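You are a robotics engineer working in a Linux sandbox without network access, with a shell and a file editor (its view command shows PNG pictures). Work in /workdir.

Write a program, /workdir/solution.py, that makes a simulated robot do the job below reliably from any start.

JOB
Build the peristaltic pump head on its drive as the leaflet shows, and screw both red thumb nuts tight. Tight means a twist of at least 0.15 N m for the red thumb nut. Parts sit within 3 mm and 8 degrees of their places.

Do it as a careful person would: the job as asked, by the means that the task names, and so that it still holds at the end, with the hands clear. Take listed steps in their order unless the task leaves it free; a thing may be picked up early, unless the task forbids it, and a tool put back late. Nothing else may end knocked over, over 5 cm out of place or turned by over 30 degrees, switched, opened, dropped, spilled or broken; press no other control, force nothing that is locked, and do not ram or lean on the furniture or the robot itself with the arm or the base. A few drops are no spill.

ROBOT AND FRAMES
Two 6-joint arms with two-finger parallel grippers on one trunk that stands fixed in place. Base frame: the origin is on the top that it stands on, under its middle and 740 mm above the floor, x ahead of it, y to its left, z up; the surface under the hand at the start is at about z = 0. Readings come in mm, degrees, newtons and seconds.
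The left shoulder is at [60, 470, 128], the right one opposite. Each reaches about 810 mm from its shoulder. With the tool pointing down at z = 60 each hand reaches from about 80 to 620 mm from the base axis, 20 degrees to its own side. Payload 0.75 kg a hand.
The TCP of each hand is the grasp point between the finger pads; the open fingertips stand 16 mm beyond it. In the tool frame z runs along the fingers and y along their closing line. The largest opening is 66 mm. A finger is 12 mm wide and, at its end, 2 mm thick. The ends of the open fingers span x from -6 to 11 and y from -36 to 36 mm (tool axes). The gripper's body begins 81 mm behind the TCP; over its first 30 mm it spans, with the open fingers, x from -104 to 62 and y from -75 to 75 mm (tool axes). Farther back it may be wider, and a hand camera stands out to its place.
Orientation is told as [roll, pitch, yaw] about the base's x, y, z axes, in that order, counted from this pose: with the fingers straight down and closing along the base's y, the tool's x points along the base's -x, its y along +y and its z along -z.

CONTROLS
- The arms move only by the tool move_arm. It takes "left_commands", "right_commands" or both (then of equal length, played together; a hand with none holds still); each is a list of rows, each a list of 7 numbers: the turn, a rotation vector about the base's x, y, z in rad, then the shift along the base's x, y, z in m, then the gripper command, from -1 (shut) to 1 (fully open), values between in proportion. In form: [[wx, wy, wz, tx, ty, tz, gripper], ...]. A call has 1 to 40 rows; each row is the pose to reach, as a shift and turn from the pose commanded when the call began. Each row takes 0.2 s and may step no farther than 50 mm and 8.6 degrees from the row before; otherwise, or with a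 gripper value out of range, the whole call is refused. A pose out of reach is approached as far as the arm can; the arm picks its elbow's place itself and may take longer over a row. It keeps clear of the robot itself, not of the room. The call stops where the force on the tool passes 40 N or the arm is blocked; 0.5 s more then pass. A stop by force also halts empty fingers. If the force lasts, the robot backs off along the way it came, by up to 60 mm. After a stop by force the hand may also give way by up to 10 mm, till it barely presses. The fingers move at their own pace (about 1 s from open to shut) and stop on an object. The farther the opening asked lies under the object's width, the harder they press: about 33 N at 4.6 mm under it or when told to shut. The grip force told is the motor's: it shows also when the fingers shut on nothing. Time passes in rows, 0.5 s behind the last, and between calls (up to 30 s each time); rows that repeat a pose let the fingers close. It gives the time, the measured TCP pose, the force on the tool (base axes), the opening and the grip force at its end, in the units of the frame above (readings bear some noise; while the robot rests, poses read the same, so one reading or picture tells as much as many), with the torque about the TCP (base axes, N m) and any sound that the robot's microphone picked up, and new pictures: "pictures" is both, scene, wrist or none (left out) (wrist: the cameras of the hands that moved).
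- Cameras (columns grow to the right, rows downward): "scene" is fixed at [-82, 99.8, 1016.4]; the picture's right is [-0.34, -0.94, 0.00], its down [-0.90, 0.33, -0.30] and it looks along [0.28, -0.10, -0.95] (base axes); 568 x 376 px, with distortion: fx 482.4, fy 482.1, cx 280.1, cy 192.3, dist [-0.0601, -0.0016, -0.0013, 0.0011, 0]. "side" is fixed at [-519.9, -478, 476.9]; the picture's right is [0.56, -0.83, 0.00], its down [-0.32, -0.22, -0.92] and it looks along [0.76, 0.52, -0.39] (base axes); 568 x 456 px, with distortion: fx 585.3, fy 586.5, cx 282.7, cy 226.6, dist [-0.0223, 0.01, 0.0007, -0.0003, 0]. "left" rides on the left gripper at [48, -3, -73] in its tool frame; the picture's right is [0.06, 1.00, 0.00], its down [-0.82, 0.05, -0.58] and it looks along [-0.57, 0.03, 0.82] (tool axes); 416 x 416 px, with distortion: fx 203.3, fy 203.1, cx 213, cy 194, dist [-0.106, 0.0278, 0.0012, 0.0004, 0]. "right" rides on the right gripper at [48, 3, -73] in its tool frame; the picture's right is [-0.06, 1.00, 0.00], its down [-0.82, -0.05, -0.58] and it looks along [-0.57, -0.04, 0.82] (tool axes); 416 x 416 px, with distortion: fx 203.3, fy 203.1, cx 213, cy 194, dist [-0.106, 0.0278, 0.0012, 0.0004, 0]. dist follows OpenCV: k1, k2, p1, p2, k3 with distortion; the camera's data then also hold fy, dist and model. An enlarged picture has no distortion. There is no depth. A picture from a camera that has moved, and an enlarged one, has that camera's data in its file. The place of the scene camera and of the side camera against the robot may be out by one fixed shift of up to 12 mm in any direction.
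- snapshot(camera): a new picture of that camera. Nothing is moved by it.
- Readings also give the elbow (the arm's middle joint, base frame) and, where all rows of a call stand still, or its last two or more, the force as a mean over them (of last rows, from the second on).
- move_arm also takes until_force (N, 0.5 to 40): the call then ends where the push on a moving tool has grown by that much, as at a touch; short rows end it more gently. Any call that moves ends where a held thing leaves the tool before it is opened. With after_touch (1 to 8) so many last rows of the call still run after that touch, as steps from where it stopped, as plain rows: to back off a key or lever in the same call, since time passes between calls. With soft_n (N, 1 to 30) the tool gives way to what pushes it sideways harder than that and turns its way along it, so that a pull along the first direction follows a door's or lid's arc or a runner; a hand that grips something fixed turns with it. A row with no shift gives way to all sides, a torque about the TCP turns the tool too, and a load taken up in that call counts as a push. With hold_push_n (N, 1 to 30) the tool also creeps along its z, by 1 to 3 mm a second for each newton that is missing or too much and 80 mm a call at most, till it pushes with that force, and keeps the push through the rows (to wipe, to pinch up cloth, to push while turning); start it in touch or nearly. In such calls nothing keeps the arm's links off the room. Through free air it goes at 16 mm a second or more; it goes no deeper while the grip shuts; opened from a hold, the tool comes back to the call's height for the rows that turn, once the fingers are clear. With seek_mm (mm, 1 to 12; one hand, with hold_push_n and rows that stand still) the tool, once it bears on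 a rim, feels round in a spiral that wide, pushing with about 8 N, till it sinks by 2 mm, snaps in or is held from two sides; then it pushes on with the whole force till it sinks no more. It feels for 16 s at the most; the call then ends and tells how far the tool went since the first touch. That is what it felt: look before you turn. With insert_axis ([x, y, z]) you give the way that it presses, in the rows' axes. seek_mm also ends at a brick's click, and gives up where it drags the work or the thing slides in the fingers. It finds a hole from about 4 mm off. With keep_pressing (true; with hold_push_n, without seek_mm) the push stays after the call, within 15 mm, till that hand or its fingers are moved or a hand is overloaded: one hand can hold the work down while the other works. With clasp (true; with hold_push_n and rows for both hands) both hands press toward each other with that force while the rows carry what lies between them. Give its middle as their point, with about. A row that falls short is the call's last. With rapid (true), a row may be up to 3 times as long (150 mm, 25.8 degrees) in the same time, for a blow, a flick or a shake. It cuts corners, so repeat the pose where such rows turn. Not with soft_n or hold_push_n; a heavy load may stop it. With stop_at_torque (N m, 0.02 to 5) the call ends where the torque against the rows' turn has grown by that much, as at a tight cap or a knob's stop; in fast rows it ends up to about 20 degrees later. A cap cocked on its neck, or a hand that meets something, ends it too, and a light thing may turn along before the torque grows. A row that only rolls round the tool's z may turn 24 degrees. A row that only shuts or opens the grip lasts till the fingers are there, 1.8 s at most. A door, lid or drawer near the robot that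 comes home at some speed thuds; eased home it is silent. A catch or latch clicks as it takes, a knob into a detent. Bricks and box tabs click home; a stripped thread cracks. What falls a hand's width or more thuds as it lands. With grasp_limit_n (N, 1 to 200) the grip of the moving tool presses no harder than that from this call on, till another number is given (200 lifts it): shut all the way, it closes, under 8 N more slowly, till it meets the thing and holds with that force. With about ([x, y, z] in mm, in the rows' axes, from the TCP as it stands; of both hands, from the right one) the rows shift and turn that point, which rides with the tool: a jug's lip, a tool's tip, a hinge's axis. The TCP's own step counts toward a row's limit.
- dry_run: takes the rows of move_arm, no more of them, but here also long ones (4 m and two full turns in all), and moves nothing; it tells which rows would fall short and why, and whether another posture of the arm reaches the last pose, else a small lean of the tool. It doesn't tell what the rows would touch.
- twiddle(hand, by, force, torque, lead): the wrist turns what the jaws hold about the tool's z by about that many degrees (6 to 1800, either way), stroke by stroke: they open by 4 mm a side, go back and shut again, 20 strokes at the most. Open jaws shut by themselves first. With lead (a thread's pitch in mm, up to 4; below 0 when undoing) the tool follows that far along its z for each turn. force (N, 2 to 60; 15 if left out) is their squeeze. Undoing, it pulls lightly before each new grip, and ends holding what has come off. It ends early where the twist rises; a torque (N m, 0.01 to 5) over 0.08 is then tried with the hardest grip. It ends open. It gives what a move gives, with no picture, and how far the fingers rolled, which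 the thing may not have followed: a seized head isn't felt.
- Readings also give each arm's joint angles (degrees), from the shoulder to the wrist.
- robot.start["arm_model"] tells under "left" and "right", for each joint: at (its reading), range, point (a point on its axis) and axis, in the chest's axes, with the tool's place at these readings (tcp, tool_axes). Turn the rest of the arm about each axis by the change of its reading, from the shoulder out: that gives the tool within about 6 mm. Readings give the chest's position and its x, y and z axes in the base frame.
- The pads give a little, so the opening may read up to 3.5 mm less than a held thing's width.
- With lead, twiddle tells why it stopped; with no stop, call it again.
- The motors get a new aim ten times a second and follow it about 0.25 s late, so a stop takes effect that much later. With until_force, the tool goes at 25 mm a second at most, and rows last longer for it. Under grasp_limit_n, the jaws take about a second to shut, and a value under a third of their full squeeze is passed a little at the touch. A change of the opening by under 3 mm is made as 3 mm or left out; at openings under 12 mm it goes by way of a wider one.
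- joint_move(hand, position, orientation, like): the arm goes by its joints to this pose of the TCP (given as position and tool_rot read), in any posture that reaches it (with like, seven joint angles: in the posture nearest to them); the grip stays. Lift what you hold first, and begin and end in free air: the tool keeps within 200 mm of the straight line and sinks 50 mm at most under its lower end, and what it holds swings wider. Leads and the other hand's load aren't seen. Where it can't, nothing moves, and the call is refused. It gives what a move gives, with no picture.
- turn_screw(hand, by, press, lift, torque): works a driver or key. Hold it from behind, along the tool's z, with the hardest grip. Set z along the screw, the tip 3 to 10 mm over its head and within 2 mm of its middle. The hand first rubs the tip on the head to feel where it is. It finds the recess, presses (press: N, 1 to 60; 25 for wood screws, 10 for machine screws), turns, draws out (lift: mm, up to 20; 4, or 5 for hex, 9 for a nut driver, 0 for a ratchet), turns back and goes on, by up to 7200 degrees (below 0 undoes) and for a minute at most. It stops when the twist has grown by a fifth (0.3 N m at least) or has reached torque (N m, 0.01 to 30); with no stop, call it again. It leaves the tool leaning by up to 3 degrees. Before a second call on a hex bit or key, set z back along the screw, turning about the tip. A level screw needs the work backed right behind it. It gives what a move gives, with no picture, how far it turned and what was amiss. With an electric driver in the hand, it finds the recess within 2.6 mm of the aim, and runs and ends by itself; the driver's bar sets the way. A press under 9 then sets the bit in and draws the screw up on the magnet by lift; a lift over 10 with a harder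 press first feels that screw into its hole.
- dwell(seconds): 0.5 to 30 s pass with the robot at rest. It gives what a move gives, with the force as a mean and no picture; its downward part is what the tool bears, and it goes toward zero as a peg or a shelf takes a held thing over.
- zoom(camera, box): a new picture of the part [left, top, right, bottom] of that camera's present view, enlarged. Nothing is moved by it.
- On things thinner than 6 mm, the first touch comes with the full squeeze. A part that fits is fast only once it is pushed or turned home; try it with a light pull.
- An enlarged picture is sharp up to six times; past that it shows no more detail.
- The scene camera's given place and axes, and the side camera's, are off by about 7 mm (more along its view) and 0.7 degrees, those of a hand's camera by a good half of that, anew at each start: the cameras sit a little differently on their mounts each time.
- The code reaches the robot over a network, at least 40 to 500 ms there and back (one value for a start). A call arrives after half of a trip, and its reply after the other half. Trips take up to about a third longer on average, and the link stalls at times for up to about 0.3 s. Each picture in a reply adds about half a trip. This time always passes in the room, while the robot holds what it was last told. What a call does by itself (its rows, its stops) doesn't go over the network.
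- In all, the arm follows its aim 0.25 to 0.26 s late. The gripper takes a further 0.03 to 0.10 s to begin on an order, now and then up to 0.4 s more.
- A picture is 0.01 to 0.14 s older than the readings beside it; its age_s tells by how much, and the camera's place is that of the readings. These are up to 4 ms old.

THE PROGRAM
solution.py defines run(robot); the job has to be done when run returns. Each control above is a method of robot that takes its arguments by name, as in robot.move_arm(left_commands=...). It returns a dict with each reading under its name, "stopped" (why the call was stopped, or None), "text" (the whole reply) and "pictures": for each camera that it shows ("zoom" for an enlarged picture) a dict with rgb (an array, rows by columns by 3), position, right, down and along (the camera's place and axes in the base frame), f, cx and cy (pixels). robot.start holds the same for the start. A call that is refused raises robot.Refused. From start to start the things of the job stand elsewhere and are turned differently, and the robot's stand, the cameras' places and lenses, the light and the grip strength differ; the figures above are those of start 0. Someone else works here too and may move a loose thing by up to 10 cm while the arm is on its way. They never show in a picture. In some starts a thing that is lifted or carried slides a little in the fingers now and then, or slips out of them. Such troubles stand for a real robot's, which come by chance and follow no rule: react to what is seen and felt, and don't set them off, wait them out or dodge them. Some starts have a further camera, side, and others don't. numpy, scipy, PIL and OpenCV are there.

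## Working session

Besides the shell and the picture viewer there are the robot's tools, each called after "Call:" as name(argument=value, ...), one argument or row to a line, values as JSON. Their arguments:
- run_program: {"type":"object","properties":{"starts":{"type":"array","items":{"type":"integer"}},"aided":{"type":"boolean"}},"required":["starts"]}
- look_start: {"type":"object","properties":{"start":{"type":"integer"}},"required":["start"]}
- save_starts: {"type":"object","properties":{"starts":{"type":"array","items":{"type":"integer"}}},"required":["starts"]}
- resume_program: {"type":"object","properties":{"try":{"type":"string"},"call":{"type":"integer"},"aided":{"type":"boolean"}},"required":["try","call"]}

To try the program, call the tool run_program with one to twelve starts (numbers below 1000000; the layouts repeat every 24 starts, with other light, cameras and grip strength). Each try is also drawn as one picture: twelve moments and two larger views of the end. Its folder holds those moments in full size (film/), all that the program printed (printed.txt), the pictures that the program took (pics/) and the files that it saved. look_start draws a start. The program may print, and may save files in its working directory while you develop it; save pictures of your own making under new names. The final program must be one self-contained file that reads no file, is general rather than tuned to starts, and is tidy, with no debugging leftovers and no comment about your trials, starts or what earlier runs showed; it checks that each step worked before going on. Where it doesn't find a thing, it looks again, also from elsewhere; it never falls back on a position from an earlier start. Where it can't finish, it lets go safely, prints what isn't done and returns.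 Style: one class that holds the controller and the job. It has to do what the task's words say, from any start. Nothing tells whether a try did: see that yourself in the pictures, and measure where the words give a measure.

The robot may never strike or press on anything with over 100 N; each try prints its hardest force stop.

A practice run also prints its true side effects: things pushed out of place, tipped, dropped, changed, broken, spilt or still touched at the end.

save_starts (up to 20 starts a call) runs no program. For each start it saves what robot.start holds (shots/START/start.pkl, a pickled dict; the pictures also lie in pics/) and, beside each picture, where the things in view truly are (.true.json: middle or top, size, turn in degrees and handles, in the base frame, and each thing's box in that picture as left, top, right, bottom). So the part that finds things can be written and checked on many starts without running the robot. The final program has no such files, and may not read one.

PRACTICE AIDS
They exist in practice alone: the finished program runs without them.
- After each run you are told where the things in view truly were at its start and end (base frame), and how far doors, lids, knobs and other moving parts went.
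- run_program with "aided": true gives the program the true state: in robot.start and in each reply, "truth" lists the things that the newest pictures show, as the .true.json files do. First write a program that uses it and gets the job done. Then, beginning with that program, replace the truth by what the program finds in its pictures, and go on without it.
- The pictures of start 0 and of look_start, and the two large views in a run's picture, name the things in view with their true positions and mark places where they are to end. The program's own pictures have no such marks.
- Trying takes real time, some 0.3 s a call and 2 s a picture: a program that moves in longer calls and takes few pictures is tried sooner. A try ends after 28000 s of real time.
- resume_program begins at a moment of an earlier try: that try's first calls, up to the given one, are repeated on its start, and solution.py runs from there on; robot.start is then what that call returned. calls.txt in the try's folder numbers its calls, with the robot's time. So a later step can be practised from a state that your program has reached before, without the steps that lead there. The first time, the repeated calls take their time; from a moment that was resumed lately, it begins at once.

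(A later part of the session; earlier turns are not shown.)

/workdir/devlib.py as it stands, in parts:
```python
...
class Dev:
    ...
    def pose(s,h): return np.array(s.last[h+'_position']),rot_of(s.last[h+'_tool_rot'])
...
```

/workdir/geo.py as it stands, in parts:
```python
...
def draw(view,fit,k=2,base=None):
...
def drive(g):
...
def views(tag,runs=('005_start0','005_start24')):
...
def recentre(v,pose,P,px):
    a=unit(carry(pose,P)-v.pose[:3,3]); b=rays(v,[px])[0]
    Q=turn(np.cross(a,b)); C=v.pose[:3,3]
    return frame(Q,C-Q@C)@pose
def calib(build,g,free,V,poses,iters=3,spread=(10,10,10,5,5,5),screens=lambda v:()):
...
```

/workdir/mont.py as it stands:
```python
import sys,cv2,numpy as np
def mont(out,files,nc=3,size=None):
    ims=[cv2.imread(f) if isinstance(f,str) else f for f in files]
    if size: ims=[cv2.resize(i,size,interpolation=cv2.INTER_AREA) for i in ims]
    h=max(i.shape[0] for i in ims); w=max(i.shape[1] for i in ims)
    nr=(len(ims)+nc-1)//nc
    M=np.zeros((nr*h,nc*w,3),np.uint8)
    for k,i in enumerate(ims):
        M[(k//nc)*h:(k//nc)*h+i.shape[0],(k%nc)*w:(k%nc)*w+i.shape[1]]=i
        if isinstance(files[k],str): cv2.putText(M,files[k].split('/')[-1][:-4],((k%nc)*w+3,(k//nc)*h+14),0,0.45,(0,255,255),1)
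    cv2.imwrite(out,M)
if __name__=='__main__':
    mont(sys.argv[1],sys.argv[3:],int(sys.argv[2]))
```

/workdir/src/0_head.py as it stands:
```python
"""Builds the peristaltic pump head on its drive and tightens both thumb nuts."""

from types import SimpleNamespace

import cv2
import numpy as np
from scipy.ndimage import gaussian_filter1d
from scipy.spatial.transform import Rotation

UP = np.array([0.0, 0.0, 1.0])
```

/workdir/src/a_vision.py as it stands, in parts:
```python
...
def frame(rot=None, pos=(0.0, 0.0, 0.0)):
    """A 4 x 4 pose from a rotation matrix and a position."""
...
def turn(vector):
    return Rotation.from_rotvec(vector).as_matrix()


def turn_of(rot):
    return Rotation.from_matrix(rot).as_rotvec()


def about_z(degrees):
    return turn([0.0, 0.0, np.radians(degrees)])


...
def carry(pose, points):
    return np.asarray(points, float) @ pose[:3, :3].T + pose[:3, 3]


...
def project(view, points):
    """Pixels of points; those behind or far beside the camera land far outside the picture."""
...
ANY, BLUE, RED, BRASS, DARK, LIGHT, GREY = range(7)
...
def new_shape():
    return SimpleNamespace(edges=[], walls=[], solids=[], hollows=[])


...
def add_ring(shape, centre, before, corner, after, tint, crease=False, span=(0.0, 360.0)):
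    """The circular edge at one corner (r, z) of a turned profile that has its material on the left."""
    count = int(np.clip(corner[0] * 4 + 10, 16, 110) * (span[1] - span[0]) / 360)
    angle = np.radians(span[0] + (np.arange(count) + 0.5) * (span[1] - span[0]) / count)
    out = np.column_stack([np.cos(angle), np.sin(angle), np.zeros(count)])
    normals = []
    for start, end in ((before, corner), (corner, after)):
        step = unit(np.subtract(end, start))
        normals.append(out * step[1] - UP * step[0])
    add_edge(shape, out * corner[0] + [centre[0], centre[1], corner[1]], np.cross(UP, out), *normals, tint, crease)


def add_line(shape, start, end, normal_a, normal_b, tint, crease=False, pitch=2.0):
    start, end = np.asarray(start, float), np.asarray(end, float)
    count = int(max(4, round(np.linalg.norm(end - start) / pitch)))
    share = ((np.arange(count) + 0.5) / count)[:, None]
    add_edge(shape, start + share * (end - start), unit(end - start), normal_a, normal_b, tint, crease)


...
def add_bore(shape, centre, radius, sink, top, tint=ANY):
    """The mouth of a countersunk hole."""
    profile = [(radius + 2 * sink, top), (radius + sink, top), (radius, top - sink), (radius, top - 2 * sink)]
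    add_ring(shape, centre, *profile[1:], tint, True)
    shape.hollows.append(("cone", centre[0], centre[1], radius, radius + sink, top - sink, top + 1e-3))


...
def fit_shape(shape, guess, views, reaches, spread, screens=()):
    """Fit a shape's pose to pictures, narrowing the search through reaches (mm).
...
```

View /workdir/pics/a.png

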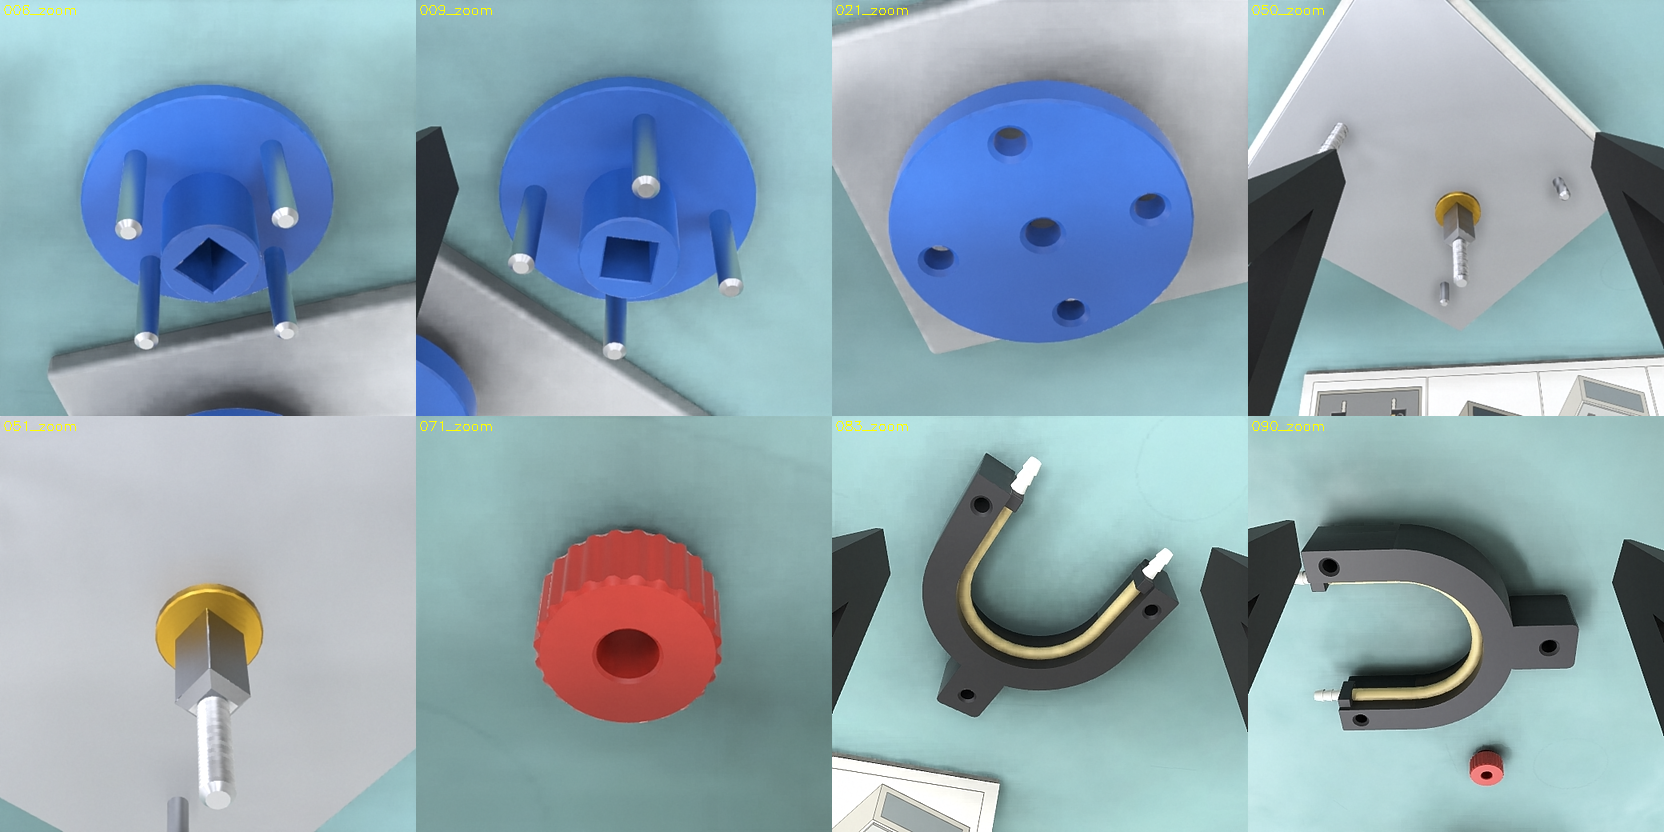

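```bash
cd /workdir; sed -i 's/count = int(np.clip(corner\[0\] \* 4 + 10, 16, 110) \* (span\[1\] - span\[0\]) \/ 360)/count = int((24 if corner[0] < 6 else 56 if corner[0] < 15 else 112) * (span[1] - span[0]) \/ 360)/' src/a_vision.py; export OMP_NUM_THREADS=1; time python3 g1.py
```

```text
{'h': 5.01, 'c': 0.02, 'hr': 10.56, 'hz': 24.97, 'pr': 21.03, 'r': 2.5, 'top': 31.6, 'pc': 1.01, 'sq': 5.31} [0.66 0.66 0.73 0.43 0.65 0.66 0.71 0.36]
{'h': 4.98, 'c': 0.01, 'hr': 10.47, 'hz': 25.18, 'pr': 21.03, 'r': 2.51, 'top': 31.57, 'pc': 1.01, 'sq': 5.29} [0.91 0.9  0.92 0.55 0.91 0.92 0.91 0.49]
{'h': 4.98, 'c': 0.01, 'hr': 10.46, 'hz': 25.17, 'pr': 21.03, 'r': 2.51, 'top': 31.57, 'pc': 1.01, 'sq': 5.29} [0.92 0.92 0.93 0.55 0.94 0.93 0.92 0.49]
rotor 005_start0 [13.89 -9.66 -0.32] [-2.85 -2.48  3.02] [0.08 0.03 0.09 0.08 0.08 0.1 ]
rotor 005_start0 [ 12.25 -11.46  -2.67] [-2.85 -2.05  3.  ] [0.05 0.06 0.09 0.08 0.08 0.1 ]
rotor 005_start0 [  9.94 -13.71  -3.29] [-3.09 -1.32  3.02] [0.04 0.05 0.09 0.08 0.08 0.08]
rotor 005_start0 [ 13.89 -14.48  -1.07] [-0.46 -4.72 -2.57] [0.04 0.03 0.13 0.12 0.12 0.14]
rotor 005_start24 [15.73 -9.45 -0.63] [-3.24 -2.41  3.32] [0.09 0.03 0.09 0.08 0.09 0.1 ]
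rotor 005_start24 [14.09 -8.28 -2.63] [-3.12 -2.42  3.22] [0.06 0.06 0.1  0.08 0.09 0.1 ]
rotor 005_start24 [ 8.97 -8.64 -3.51] [-2.88 -1.65  3.29] [0.04 0.05 0.09 0.08 0.08 0.09]
rotor 005_start24 [ 16.36 -11.3   -1.07] [ 0.57 -8.78  3.44] [0.04 0.03 0.14 0.14 0.15 0.17]
{'h': 8.18, 'c': 0.22, 'pr': 21.12, 'r': 2.93, 'r0': 3.44, 'sink': 1.04} [0.9  0.9  0.91 0.73 0.88 0.89 0.93 0.8 ]
{'h': 7.2, 'c': 0.02, 'pr': 21.05, 'r': 2.92, 'r0': 3.42, 'sink': 0.52} [0.92 0.96 0.95 0.93 0.91 0.92 0.96 0.95]
{'h': 7.07, 'c': 0.01, 'pr': 21.04, 'r': 2.92, 'r0': 3.42, 'sink': 0.46} [0.99 0.99 1.   0.99 0.99 0.99 0.99 0.98]
plate 005_start0 [ 9.37 -9.72 -0.95] [-3.21 -1.43  2.33] [0.09 0.03 0.11 0.15 0.15 0.14]
plate 005_start0 [  7.21 -10.78  -2.6 ] [-3.08 -0.95  2.34] [0.05 0.06 0.1  0.15 0.16 0.13]
plate 005_start0 [  5.95 -12.11  -2.72] [-3.18 -0.34  2.35] [0.04 0.05 0.1  0.15 0.16 0.13]
plate 005_start0 [  9.66 -13.12  -0.09] [-3.52 -0.87  2.11] [0.03 0.03 0.09 0.43 0.42 0.11]
plate 005_start24 [11.48 -9.63 -0.81] [-3.65 -1.49  2.53] [0.09 0.03 0.11 0.16 0.15 0.15]
plate 005_start24 [ 8.81 -7.36 -2.76] [-3.32 -1.25  2.61] [0.05 0.06 0.1  0.15 0.15 0.13]
plate 005_start24 [ 4.51 -7.05 -2.97] [-2.98 -0.69  2.64] [0.04 0.06 0.1  0.15 0.15 0.13]
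plate 005_start24 [ 12.04 -10.03  -0.15] [-3.83 -1.24  2.34] [0.03 0.03 0.09 0.43 0.41 0.12]
{'h': 18.93, 'c': 0.6, 'r': 2.73, 'sink': 1.03} [0.83 0.9  0.51]
{'h': 18.97, 'c': 0.62, 'r': 2.73, 'sink': 1.03} [0.84 0.89 0.86]
{'h': 18.97, 'c': 0.61, 'r': 2.73, 'sink': 1.03} [0.85 0.89 0.86]
roller 005_start0 [  3.55 -11.43  -1.62] [-3.03 -0.   -4.3 ] [0.09 0.1  0.2  0.19 0.32 4.99]
roller 005_start0 [  3.13 -11.77  -0.88] [-2.95  0.77  6.9 ] [0.08 0.1  0.19 0.19 0.31 4.99]
roller 005_start0 [  7.2  -13.48   1.06] [-3.14 -0.26 -1.04] [0.04 0.05 0.21 0.17 0.32 4.99]
{'R': 10.14, 'nz': 5.44, 'r': 3.38, 'sink': -0.67} [0.55 0.52 0.48 0.54 0.52 0.59]
{'R': 10.22, 'nz': 5.55, 'r': 3.42, 'sink': -0.81} [0.78 0.77 0.44 0.78 0.77 0.54]
{'R': 10.28, 'nz': 5.64, 'r': 3.45, 'sink': -0.84} [0.77 0.8  0.45 0.84 0.8  0.43]
nut 005_start0 [-2.2  -1.54 -2.1 ] [-0.01 -0.52 -0.72] [0.22 0.11 0.26 0.57 0.52 5.  ]
nut 005_start0 [-5.1  -0.09 -1.35] [-1.5   0.23 -1.08] [0.15 0.24 0.3  0.62 0.6  5.  ]
nut 005_start0 [-0.28  4.72 -2.68] [0.5  1.26 0.49] [0.2  0.2  0.62 0.9  0.87 5.  ]
nut 005_start24 [-2.07 -2.64 -1.87] [-0.28 -0.85 -1.14] [0.24 0.1  0.27 0.54 0.53 5.  ]
nut 005_start24 [-5.41 -1.49 -1.2 ] [-1.91  0.27 -1.44] [0.15 0.24 0.3  0.61 0.59 5.  ]
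nut 005_start24 [-1.03  3.48 -3.3 ] [0.82 1.18 0.03] [0.7  0.75 0.73 3.05 2.83 5.  ]
real	0m18.570s
user	0m18.358s
sys	0m0.208s
```

View /workdir/pics/a.png

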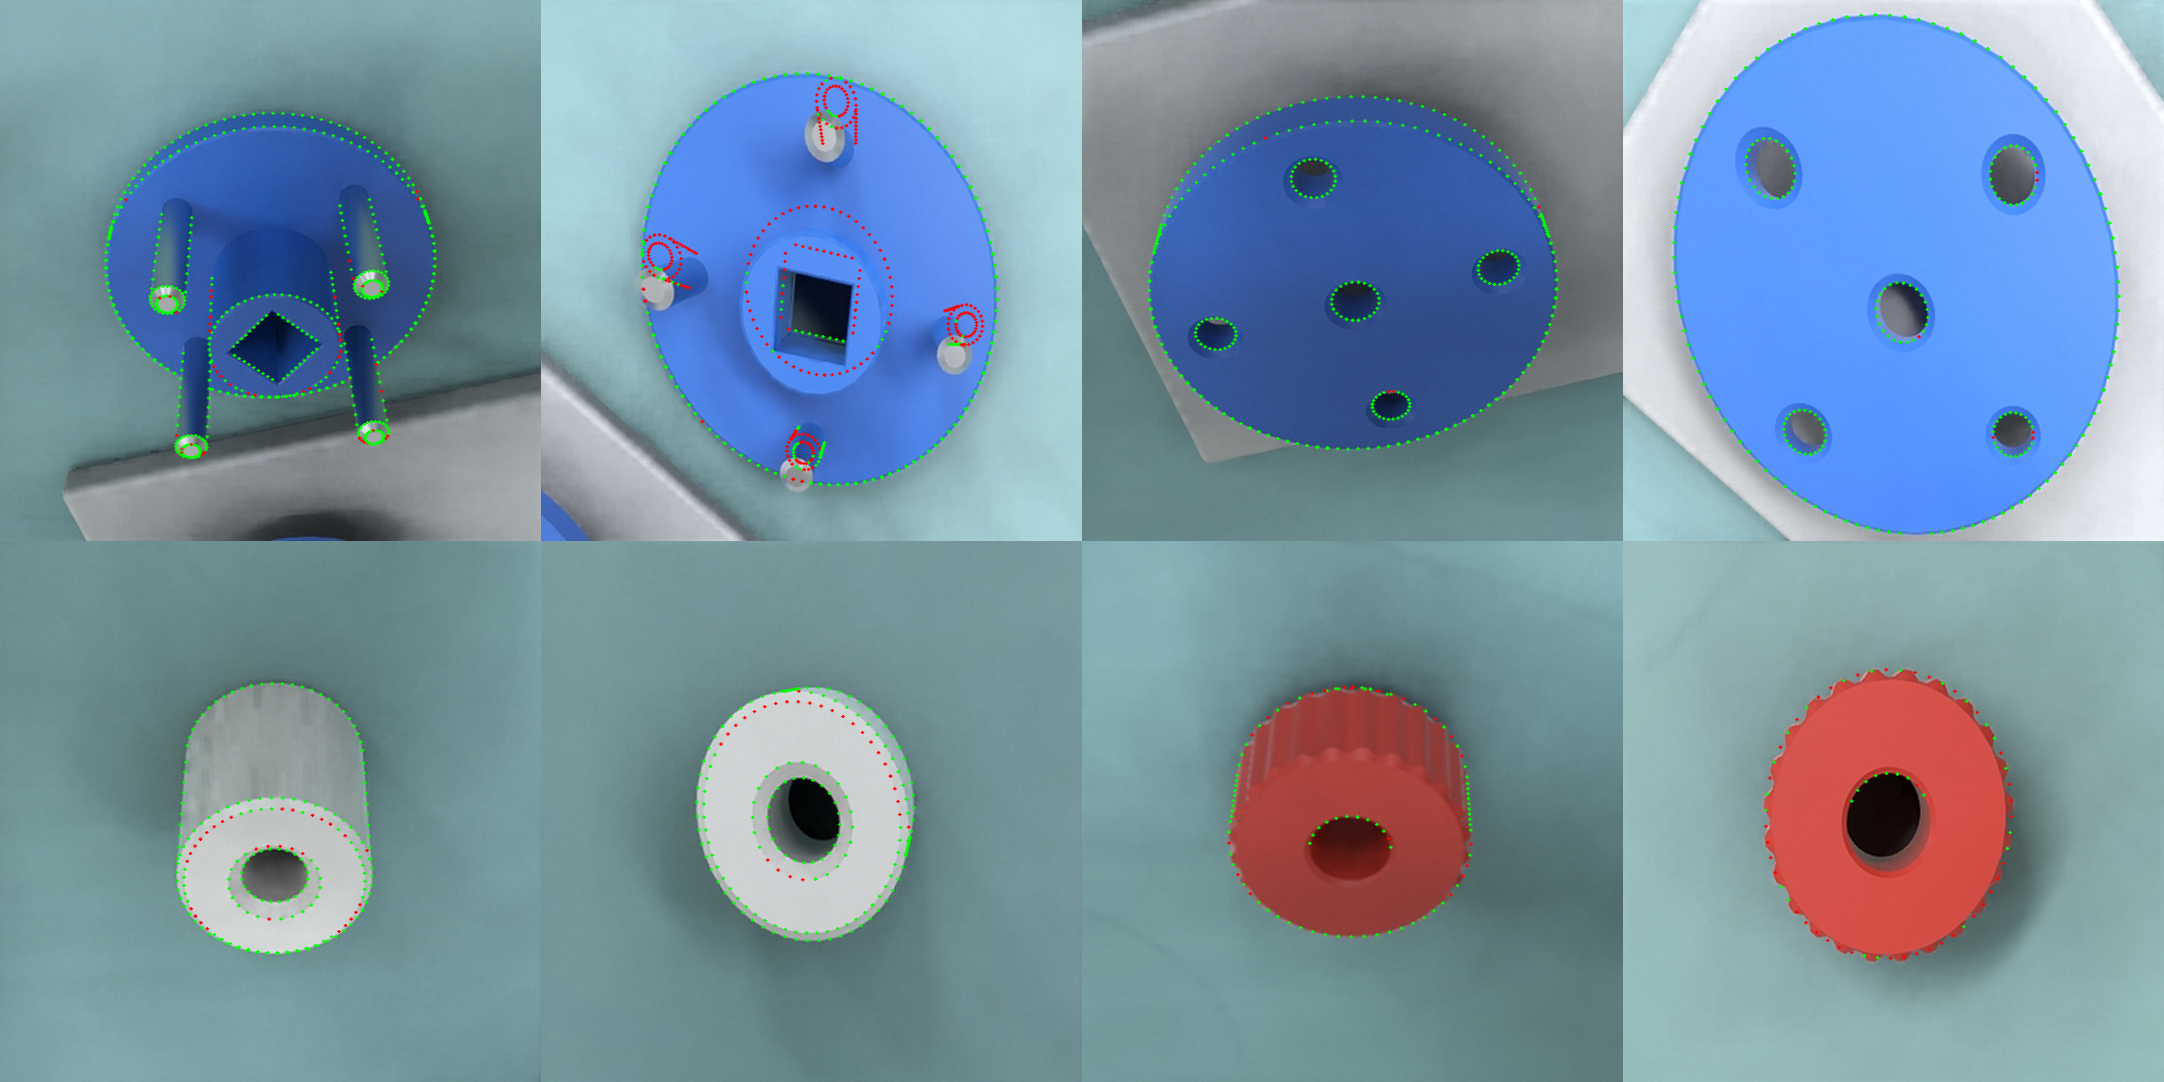

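```bash
cd /workdir; export OMP_NUM_THREADS=1; cat >> geo.py <<'E'
def cen(v,kind):
    im=v.rgb.astype(float);R,G,B=im[...,0],im[...,1],im[...,2]
    m={'blue':(B>1.3*G)&(B>60),'red':(R>1.6*G)&(R>60),'white':(R>0.9*G)&(R>110),'brass':(R>1.5*B)&(G>1.3*B)&(R>70)}[kind]
    n,lab,st,ce=cv2.connectedComponentsWithStats(m.astype(np.uint8)); i=1+np.argmax(st[1:,4]); s=st[i]
    return np.array([s[0]+s[2]/2,s[1]+s[3]/2])
def ortho(v,pose,z,ext,k=4):
    xs=np.arange(ext[0],ext[1],1/k); ys=np.arange(ext[3],ext[2],-1/k)
    X,Y=np.meshgrid(xs,ys); u=project(v,carry(pose,np.stack([X,Y,0*X+z],-1))).astype(np.float32)
    im=cv2.remap(v.rgb[...,::-1],u[...,0],u[...,1],cv2.INTER_CUBIC)
    for x in range(int(ext[0]//10*10),int(ext[1]),10):
        for y in range(int(ext[2]//10*10),int(ext[3]),10):
            cv2.circle(im,(int((x-ext[0])*k),int((ext[3]-y)*k)),3 if x%50==0 and y%50==0 else 1,(0,255,255),-1)
    return im
E
cat > g2.py <<'E'
from geo import *
V=views('zoom_drive')
ims=[]
for i in (1,3):
    v=V[i][0]
    p=recentre(v,frame(turn(np.radians([-3,-2,3]))@about_z(133),(189,31,0)),[0,0,63],cen(v,'brass'))
    ims.append(ortho(v,p,62,(-80,80,-80,100),3))
V=views('zoom_cassette')
for i in (5,8):
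    v=V[i][0]
    ims.append(ortho(v,frame(about_z(-115),(273,300,0)),26,(-80,80,-80,100),3))
mont('pics/a.png',ims,4)
E
python3 g2.py
```

```text
(no output)
```

View /workdir/pics/a.png

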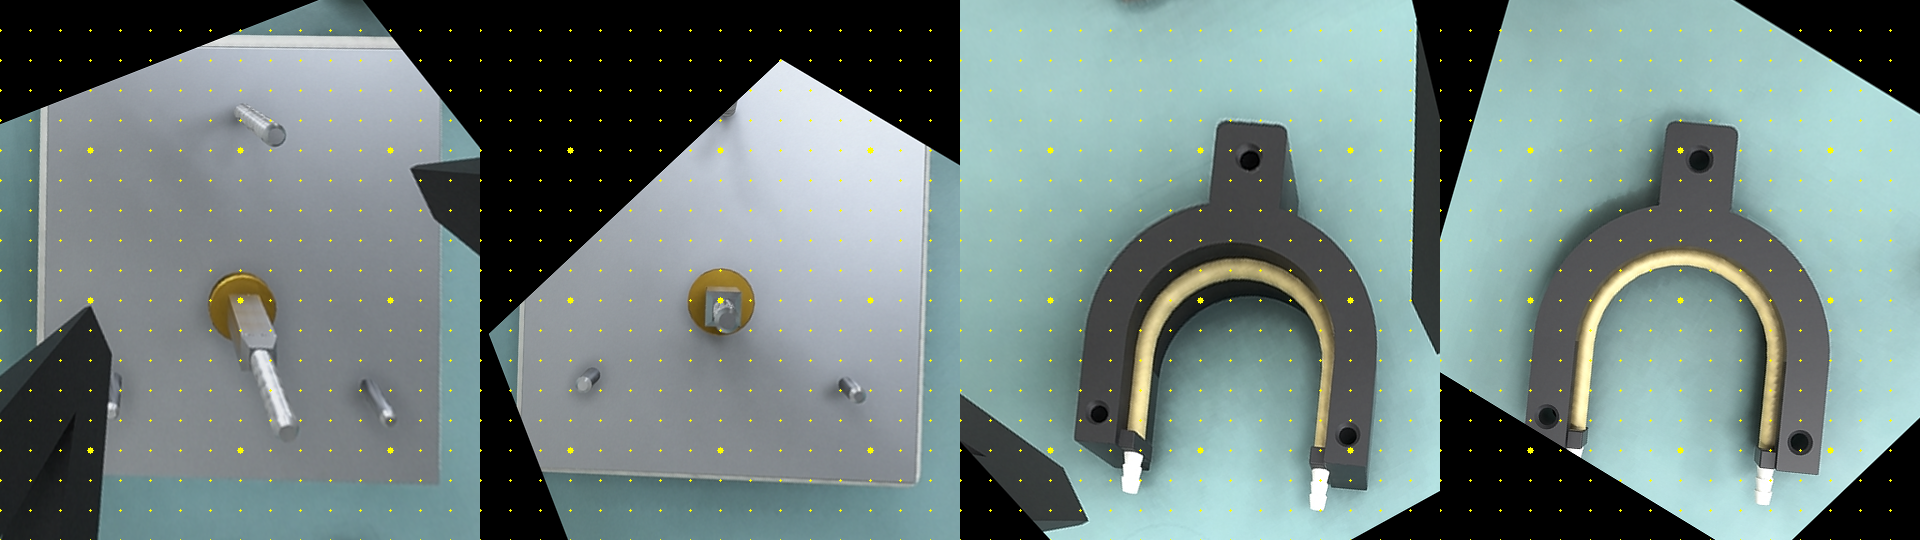

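```bash
cd /workdir; export OMP_NUM_THREADS=1; cat >> geo.py <<'E'
def cassette(g):
    s=new_shape(); R,r,h,e,tw,tl=g['R'],g['ri'],g['h'],g['end'],g['tw'],g['tl']
    for z,nz in ((h,1),(0,-1)):
        for span in ((0,74),(106,180)):
            pr=[(R,0),(R,h),(0,h)] if nz>0 else [(0,0),(R,0),(R,h)]
            add_ring(s,(0,0),*pr,DARK,nz>0,span)
        for sg in (-1,1):
            add_line(s,(sg*R,e,z),(sg*R,0,z),(0,0,nz),(sg,0,0),DARK,nz>0,pitch=2.13)
            add_line(s,(sg*tw,49,z),(sg*tw,70,z),(0,0,nz),(sg,0,0),DARK,nz>0)
            add_line(s,(sg*48,e,z),(sg*37,e,z),(0,0,nz),(0,-1,0),DARK,nz>0)
        add_line(s,(-9,tl,z),(9,tl,z),(0,0,nz),(0,1,0),DARK,nz>0)
    add_ring(s,(0,0),(R,h),(r,h),(r,0),ANY,True,(0,180))
    for sg in (-1,1):
        add_line(s,(sg*r,-30,h),(sg*r,0,h),UP,(-sg,0,0),ANY,True)
        add_line(s,(sg*R,e,1),(sg*R,e,25),(0,-1,0),(sg,0,0),DARK)
        s.solids.append(('box',*sorted((sg*r,sg*R)),e,0,0,h))
        s.solids.append(('box',*sorted((sg*29,sg*r)),e-14,0,10,20))
        add_bore(s,(sg*g['dx'],g['dy']),g['dr'],g['sink'],h)
    s.solids+= [('arc',0,0,r,R,0,h),('box',-tw,tw,40,tl,0,h)]
    add_bore(s,(0,g['sy']),g['sr'],g['sink'],h)
    return s
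E
cat > g3.py <<'E'
from geo import *
import itertools
g=dict(z=62,x=65,y0=-58,y1=84,cr=11,ch=2,cc=.5,sq=5,sz=24,r=3,top=54,pc=1,sy=62,stop=42,dx=42,dy=-27,dr=2.5,dtop=13,dc=1)
V=views('zoom_drive')
poses=[]
for vs in V:
    v=vs[0]; best=None
    for dy in (-2,0,2):
        p=recentre(v,frame(turn(np.radians([-3,-2,3+dy]))@about_z(133),(189,31,0)),[0,0,63],cen(v,'brass'))
        f=fit_shape(drive(g),p,vs,[3,2,2,1.5,1,1,.5],np.array([4,4,4,2,2,2.]))
        if best is None or f.share>best.share: best=f
    poses.append(best.pose)
for free in ('x y0 y1 cr ch sq sz r top pc sy stop dx dy dr dtop dc','x y0 y1 cr ch sq sz top pc sy stop dx dy dr dtop dc'):
    g,fits=calib(drive,g,free.split(),V,poses,2); poses=[fit_shape(drive(g),f.pose,vs,[3,2,1,.5],np.array([4,4,4,2,2,2.])).pose for f,vs in zip(fits,V)]
for f,vs in zip(fits,V): print(vs[0].run,f.pose[:3,3],np.degrees(turn_of(f.pose[:3,:3]@about_z(-133))),f.error)
ims=[draw(V[i][j],fits[i],1.2) for i,j in ((1,0),(1,1),(6,0),(6,1))]
g=dict(R=49,ri=35,h=26,end=-38,tw=12,tl=73,dx=42,dy=-28,dr=3,sink=1,sy=62,sr=3.4)
V=views('zoom_cassette'); poses=[]
for vs in V:
    v=vs[0]; best=None
    for dx,dy in itertools.product((-5,0,5),repeat=2):
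        p=frame(about_z(-119),(273+dx,300+dy,0))@frame(None,(4,-12,0))
        f=fit_shape(cassette(g),p,vs,[6,5,3,2,1.5,1,1,.5],np.array([8,8,5,2,2,3.]))
        if best is None or f.share>best.share: best=f
    poses.append(best.pose)
g,fits=calib(cassette,g,'ri h end tw tl dx dy dr sy sr'.split(),V,poses,3)
for f,vs in zip(fits,V): print(vs[0].run,f.pose[:3,3],np.degrees(turn_of(f.pose[:3,:3]@about_z(115))),f.error)
ims+=[draw(V[i][0],fits[i],1.2) for i in (0,4,7,8)]
mont('pics/a.png',ims,4)
E
time python3 g3.py
```

```text
{'x': 65.17, 'y0': -57.94, 'y1': 84.63, 'cr': 10.73, 'ch': 3.01, 'sq': 4.9, 'sz': 23.86, 'r': 2.88, 'top': 53.59, 'pc': 0.97, 'sy': 62.59, 'stop': 41.87, 'dx': 41.89, 'dy': -26.46, 'dr': 2.24, 'dtop': 13.33, 'dc': 0.87} [0.53 0.54 0.53 0.75 0.55 0.55 0.55 0.73]
{'x': 65.31, 'y0': -57.98, 'y1': 85.14, 'cr': 10.71, 'ch': 3.16, 'sq': 4.91, 'sz': 23.26, 'r': 2.88, 'top': 53.18, 'pc': 0.97, 'sy': 63.12, 'stop': 41.68, 'dx': 41.9, 'dy': -26.25, 'dr': 2.07, 'dtop': 13.02, 'dc': 0.64} [0.62 0.64 0.58 0.8  0.6  0.62 0.6  0.81]
{'x': 65.49, 'y0': -57.93, 'y1': 85.37, 'cr': 10.71, 'ch': 3.07, 'sq': 4.91, 'sz': 23.08, 'top': 52.98, 'pc': 0.97, 'sy': 63.31, 'stop': 41.67, 'dx': 41.9, 'dy': -26.2, 'dr': 1.98, 'dtop': 12.77, 'dc': 0.42} [0.7  0.66 0.61 0.83 0.67 0.65 0.61 0.81]
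{'x': 65.78, 'y0': -58.03, 'y1': 85.66, 'cr': 10.73, 'ch': 3.1, 'sq': 4.92, 'sz': 23.14, 'top': 53.06, 'pc': 0.98, 'sy': 63.5, 'stop': 41.84, 'dx': 42.03, 'dy': -26.24, 'dr': 1.94, 'dtop': 12.55, 'dc': 0.2} [0.69 0.64 0.62 0.82 0.67 0.64 0.61 0.8 ]
005_start0 [191.04  29.1    2.13] [-3.29 -1.58  1.56] [0.14 0.11 0.11 0.08 0.09 0.09]
005_start0 [190.19  26.63  -0.84] [-3.91 -1.69  1.57] [0.13 0.15 0.13 0.11 0.09 0.09]
005_start0 [192.25  25.26   0.  ] [-4.05 -2.99  1.51] [0.17 0.19 0.19 0.12 0.12 0.07]
005_start0 [191.94  27.83   3.21] [-2.54 -2.12  1.24] [0.09 0.09 0.2  0.06 0.06 0.1 ]
005_start24 [193.15  29.06   1.92] [-3.66 -1.58  1.76] [0.15 0.11 0.11 0.09 0.09 0.11]
005_start24 [192.27  30.09  -1.08] [-4.22 -2.12  1.86] [0.14 0.15 0.13 0.11 0.1  0.08]
005_start24 [191.    30.01  -0.29] [-3.9  -3.33  1.64] [0.16 0.18 0.18 0.12 0.11 0.06]
005_start24 [193.59  30.65   1.97] [-2.42 -2.57  1.47] [0.11 0.11 0.2  0.07 0.06 0.1 ]Traceback (most recent call last):
  File "/workdir/g3.py", line 26, in <module>
    g,fits=calib(cassette,g,'ri h end tw tl dx dy dr sy sr'.split(),V,poses,3)
           ~~~~~^^^^^^^^^^^^^^^^^^^^^^^^^^^^^^^^^^^^^^^^^^^^^^^^^^^^^^^^^^^^^^
  File "/workdir/geo.py", line 94, in calib
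    x=least_squares(res,np.r_[[g[k] for k in free],np.zeros(6*len(fits))],loss='cauchy',f_scale=0.5,diff_step=None,max_nfev=12).x
      ~~~~~~~~~~~~~^^^^^^^^^^^^^^^^^^^^^^^^^^^^^^^^^^^^^^^^^^^^^^^^^^^^^^^^^^^^^^^^^^^^^^^^^^^^^^^^^^^^^^^^^^^^^^^^^^^^^^^^^^^^
    return func(*args, **kwargs)
    result = trf(vector_fun.fun, vector_fun.jac, x0, f0, J0, lb, ub, ftol, xtol,
                 gtol, max_nfev, x_scale, loss_function, tr_solver,
                 tr_options.copy(), verbose, callback=callback_wrapped)
    return trf_no_bounds(
        fun, jac, x0, f0, J0, ftol, xtol, gtol, max_nfev, x_scale,
        loss_function, tr_solver, tr_options, verbose, callback=callback)
    f_new = fun(x_new)
    self._update_fun()
    ~~~~~~~~~~~~~~~~^^
    self.f = self.fun_wrapped(xp_copy(self.x))
             ~~~~~~~~~~~~~~~~^^^^^^^^^^^^^^^^^
    return np.atleast_1d(self.fun(x))
                         ~~~~~~~~^^^
    return self.f(x, *self.args, **self.kwargs)
           ~~~~~~^^^^^^^^^^^^^^^^^^^^^^^^^^^^^^
  File "/workdir/geo.py", line 89, in res
    pts=outline(s,carry(inverse(p),m.view.pose[:3,3]))[0][m.index]
        ~~~~~~~~~~~~~~~~~~~~~~~~~~~~~~~~~~~~~~~~~~~~~~~~~^^^^^^^^^
IndexError: index 424 is out of bounds for axis 0 with size 424

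real	0m31.197s
user	0m31.013s
sys	0m0.172s
```

View /workdir/pics/a.png

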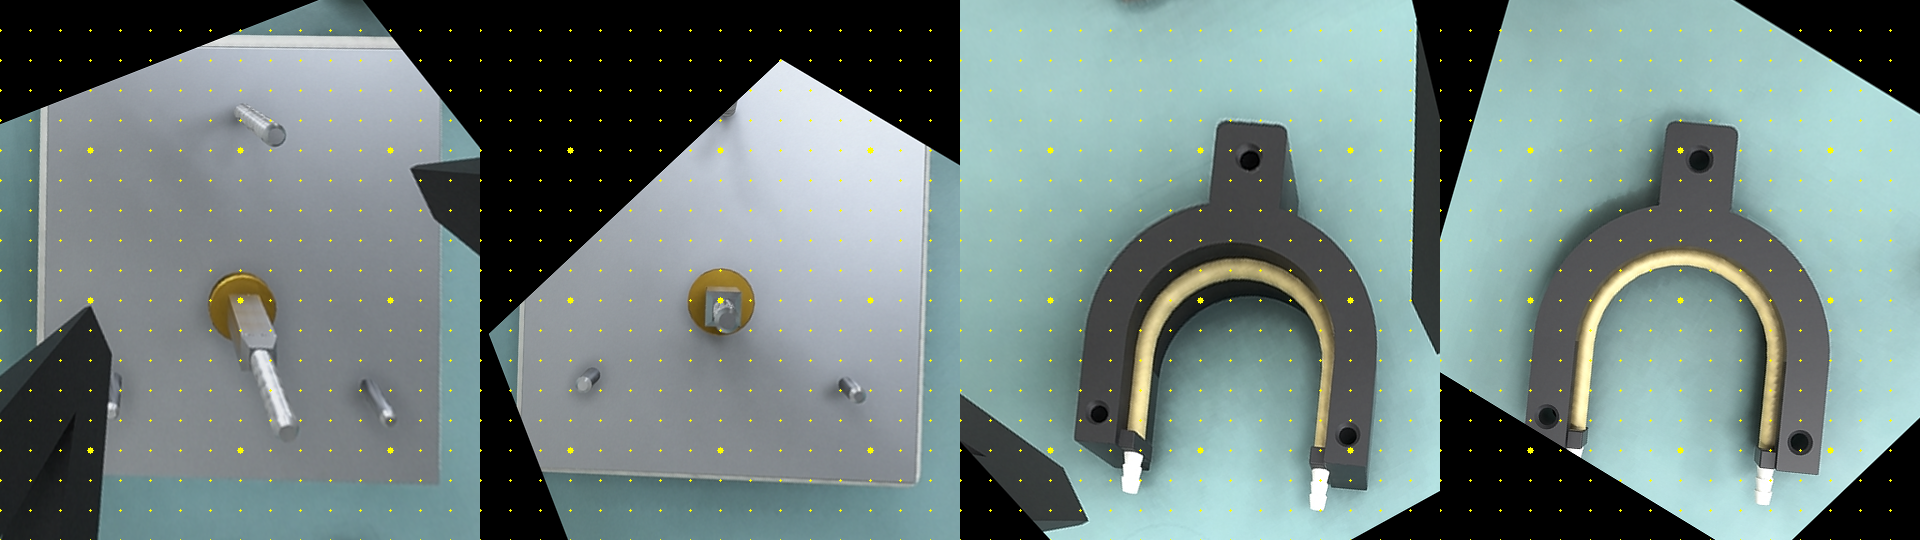

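```bash
cd /workdir; export OMP_NUM_THREADS=1; sed -i 's/DARK,nz>0,pitch=2.13)/DARK,nz>0,pitch=abs(e)\/18)/' geo.py; cat > g3.py <<'E'
from geo import *
import itertools
g=dict(R=49,ri=35,h=26,end=-38,tw=12,tl=73,dx=42,dy=-28,dr=3,sink=1,sy=62,sr=3.4)
V=views('zoom_cassette'); poses=[]
for vs in V:
    v=vs[0]; best=None
    for dx,dy in itertools.product((-5,0,5),repeat=2):
        p=frame(about_z(-119),(273+dx,300+dy,0))@frame(None,(4,-12,0))
        f=fit_shape(cassette(g),p,vs,[6,5,3,2,1.5,1,1,.5],np.array([8,8,5,2,2,3.]))
        if best is None or f.share>best.share: best=f
    poses.append(best.pose)
for k in range(2):
    g,fits=calib(cassette,g,'ri h end tw tl dx dy dr sy sr'.split(),V,poses,2)
    poses=[fit_shape(cassette(g),f.pose,vs,[3,2,1,.5],np.array([4,4,4,2,2,2.])).pose for f,vs in zip(fits,V)]
for f,vs in zip(fits,V): print(vs[0].run,f.pose[:3,3],np.degrees(turn_of(f.pose[:3,:3]@about_z(115))),f.error)
ims=[draw(V[i][0],fits[i],1.2) for i in (0,4,7,8)]
g=dict(z=62,x=67,y0=-59,y1=87,cr=11,ch=3,cc=.5,sq=5,sz=23.7,r=2.95,top=54,pc=1,sy=65,stop=42.5,dx=43,dy=-27,dr=2.5,dtop=13,dc=.8)
V=views('zoom_drive')
poses=[]
for vs in V:
    v=vs[0]; best=None
    for dy in (-2,0,2):
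      for sc in (1,1.02):
        p=recentre(v,frame(turn(np.radians([-3.5,-2,1.5+dy]))@about_z(133),(191,29,0)),[0,0,64],cen(v,'brass'))
        p[:3,3]+=(sc-1)*(carry(p,[0,0,64])-v.pose[:3,3])
        f=fit_shape(drive(g),p,vs,[3,2,2,1.5,1,1,.5],np.array([4,4,4,2,2,2.]))
        if best is None or f.share>best.share: best=f
    poses.append(best.pose)
for k in range(2):
    g,fits=calib(drive,g,'x y0 y1 cr ch sq sz r top pc stop dx dy dr dtop dc'.split(),V,poses,2); poses=[fit_shape(drive(g),f.pose,vs,[3,2,1,.5],np.array([4,4,4,2,2,2.])).pose for f,vs in zip(fits,V)]
for f,vs in zip(fits,V): print(vs[0].run,f.pose[:3,3],np.degrees(turn_of(f.pose[:3,:3]@about_z(-133))),f.error)
ims+=[draw(V[i][j],fits[i],1.2) for i,j in ((1,0),(1,1),(6,0),(6,1))]
mont('pics/a.png',ims,4)
E
time python3 g3.py
```

```text
{'ri': 34.96, 'h': 26.18, 'end': -36.01, 'tw': 11.95, 'tl': 75.15, 'dx': 42.01, 'dy': -26.17, 'dr': 2.91, 'sy': 63.12, 'sr': 3.37} [0.77 0.71 0.69 0.62 0.78 0.78 0.67 0.71 0.62 0.76]
{'ri': 34.97, 'h': 25.99, 'end': -35.86, 'tw': 11.96, 'tl': 75.99, 'dx': 41.99, 'dy': -25.99, 'dr': 2.91, 'sy': 63.96, 'sr': 3.29} [0.87 0.76 0.88 0.75 0.91 0.91 0.78 0.87 0.79 0.91]
{'ri': 34.97, 'h': 25.97, 'end': -35.84, 'tw': 11.96, 'tl': 75.98, 'dx': 41.98, 'dy': -25.98, 'dr': 2.91, 'sy': 63.96, 'sr': 3.33} [0.88 0.78 0.94 0.78 0.98 0.9  0.77 0.93 0.83 0.98]
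{'ri': 34.97, 'h': 25.99, 'end': -35.86, 'tw': 11.96, 'tl': 75.99, 'dx': 42.0, 'dy': -25.99, 'dr': 2.91, 'sy': 63.97, 'sr': 3.32} [0.88 0.77 0.94 0.78 0.98 0.9  0.77 0.93 0.8  0.98]
005_start0 [253.71 298.63  -0.44] [-0.24  1.18 -5.68] [0.23 0.08 0.27 0.25 0.23 0.11]
005_start0 [249.25 302.53   2.03] [-0.89  0.69 -5.57] [0.15 0.36 0.41 0.35 0.19 0.11]
005_start0 [253.6  309.99   3.07] [-1.5   0.46 -5.59] [0.14 0.2  0.25 0.24 0.2  0.17]
005_start0 [258.04 308.65   1.51] [-0.43  0.99 -5.75] [0.17 0.21 0.24 0.64 0.52 0.09]
005_start0 [260.71 300.22  -0.9 ] [-0.41  1.35 -5.66] [0.18 0.16 0.27 0.15 0.26 0.14]
005_start24 [254.34 297.36   0.17] [-0.54  1.11 -5.59] [0.22 0.08 0.27 0.25 0.23 0.11]
005_start24 [248.75 301.07   2.64] [-1.08  0.92 -5.49] [0.15 0.35 0.4  0.34 0.19 0.11]
005_start24 [252.25 309.46   3.6 ] [-1.28  0.75 -5.53] [0.14 0.2  0.25 0.25 0.2  0.18]
005_start24 [257.05 306.75   1.8 ] [-1.18  1.22 -5.69] [0.16 0.19 0.21 0.59 0.49 0.09]
005_start24 [261.6  299.21  -0.16] [-0.67  1.23 -5.52] [0.18 0.16 0.27 0.15 0.25 0.14]
{'x': 67.12, 'y0': -59.05, 'y1': 87.43, 'cr': 10.93, 'ch': 3.04, 'sq': 5.01, 'sz': 23.57, 'r': 2.93, 'top': 53.73, 'pc': 0.99, 'stop': 42.11, 'dx': 42.81, 'dy': -26.56, 'dr': 2.27, 'dtop': 13.25, 'dc': 0.52} [0.67 0.63 0.58 0.81 0.61 0.63 0.58 0.78]
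{'x': 67.29, 'y0': -59.04, 'y1': 87.69, 'cr': 10.9, 'ch': 3.13, 'sq': 5.01, 'sz': 23.82, 'r': 2.95, 'top': 52.85, 'pc': 0.99, 'stop': 41.9, 'dx': 42.77, 'dy': -26.48, 'dr': 2.17, 'dtop': 13.14, 'dc': 0.31} [0.7  0.66 0.61 0.84 0.63 0.65 0.61 0.84]
{'x': 67.27, 'y0': -58.99, 'y1': 87.73, 'cr': 10.83, 'ch': 3.47, 'sq': 5.0, 'sz': 24.13, 'r': 2.95, 'top': 51.74, 'pc': 0.97, 'stop': 41.46, 'dx': 42.66, 'dy': -26.41, 'dr': 2.1, 'dtop': 13.03, 'dc': 0.21} [0.71 0.66 0.6  0.88 0.63 0.66 0.61 0.86]
{'x': 67.29, 'y0': -58.97, 'y1': 87.74, 'cr': 10.82, 'ch': 3.5, 'sq': 4.99, 'sz': 24.17, 'r': 2.96, 'top': 51.68, 'pc': 0.98, 'stop': 41.45, 'dx': 42.65, 'dy': -26.41, 'dr': 2.08, 'dtop': 13.04, 'dc': 0.2} [0.77 0.72 0.61 0.89 0.74 0.74 0.59 0.89]
005_start0 [194.74  29.07  -2.28] [-3.08 -2.42  1.75] [0.12 0.09 0.1  0.06 0.07 0.08]
005_start0 [191.9   29.53  -5.46] [-3.08 -2.14  1.83] [0.1  0.11 0.1  0.07 0.07 0.07]
005_start0 [191.62  25.33  -2.49] [-4.6  -3.24  1.4 ] [0.15 0.21 0.2  0.13 0.11 0.07]
005_start0 [192.18  27.41   0.45] [-2.93 -2.1   0.85] [0.09 0.09 0.16 0.06 0.06 0.09]
005_start24 [196.75  28.99  -2.41] [-3.48 -2.36  1.98] [0.12 0.09 0.09 0.06 0.07 0.1 ]
005_start24 [194.33  33.36  -5.92] [-3.28 -2.67  2.13] [0.11 0.12 0.11 0.08 0.08 0.07]
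005_start24 [190.32  30.24  -2.89] [-4.41 -3.62  1.43] [0.15 0.2  0.2  0.13 0.11 0.07]
005_start24 [193.79  30.01  -0.07] [-2.91 -2.53  0.97] [0.1  0.1  0.18 0.06 0.06 0.08]
real	0m39.094s
user	0m38.928s
sys	0m0.152s
```

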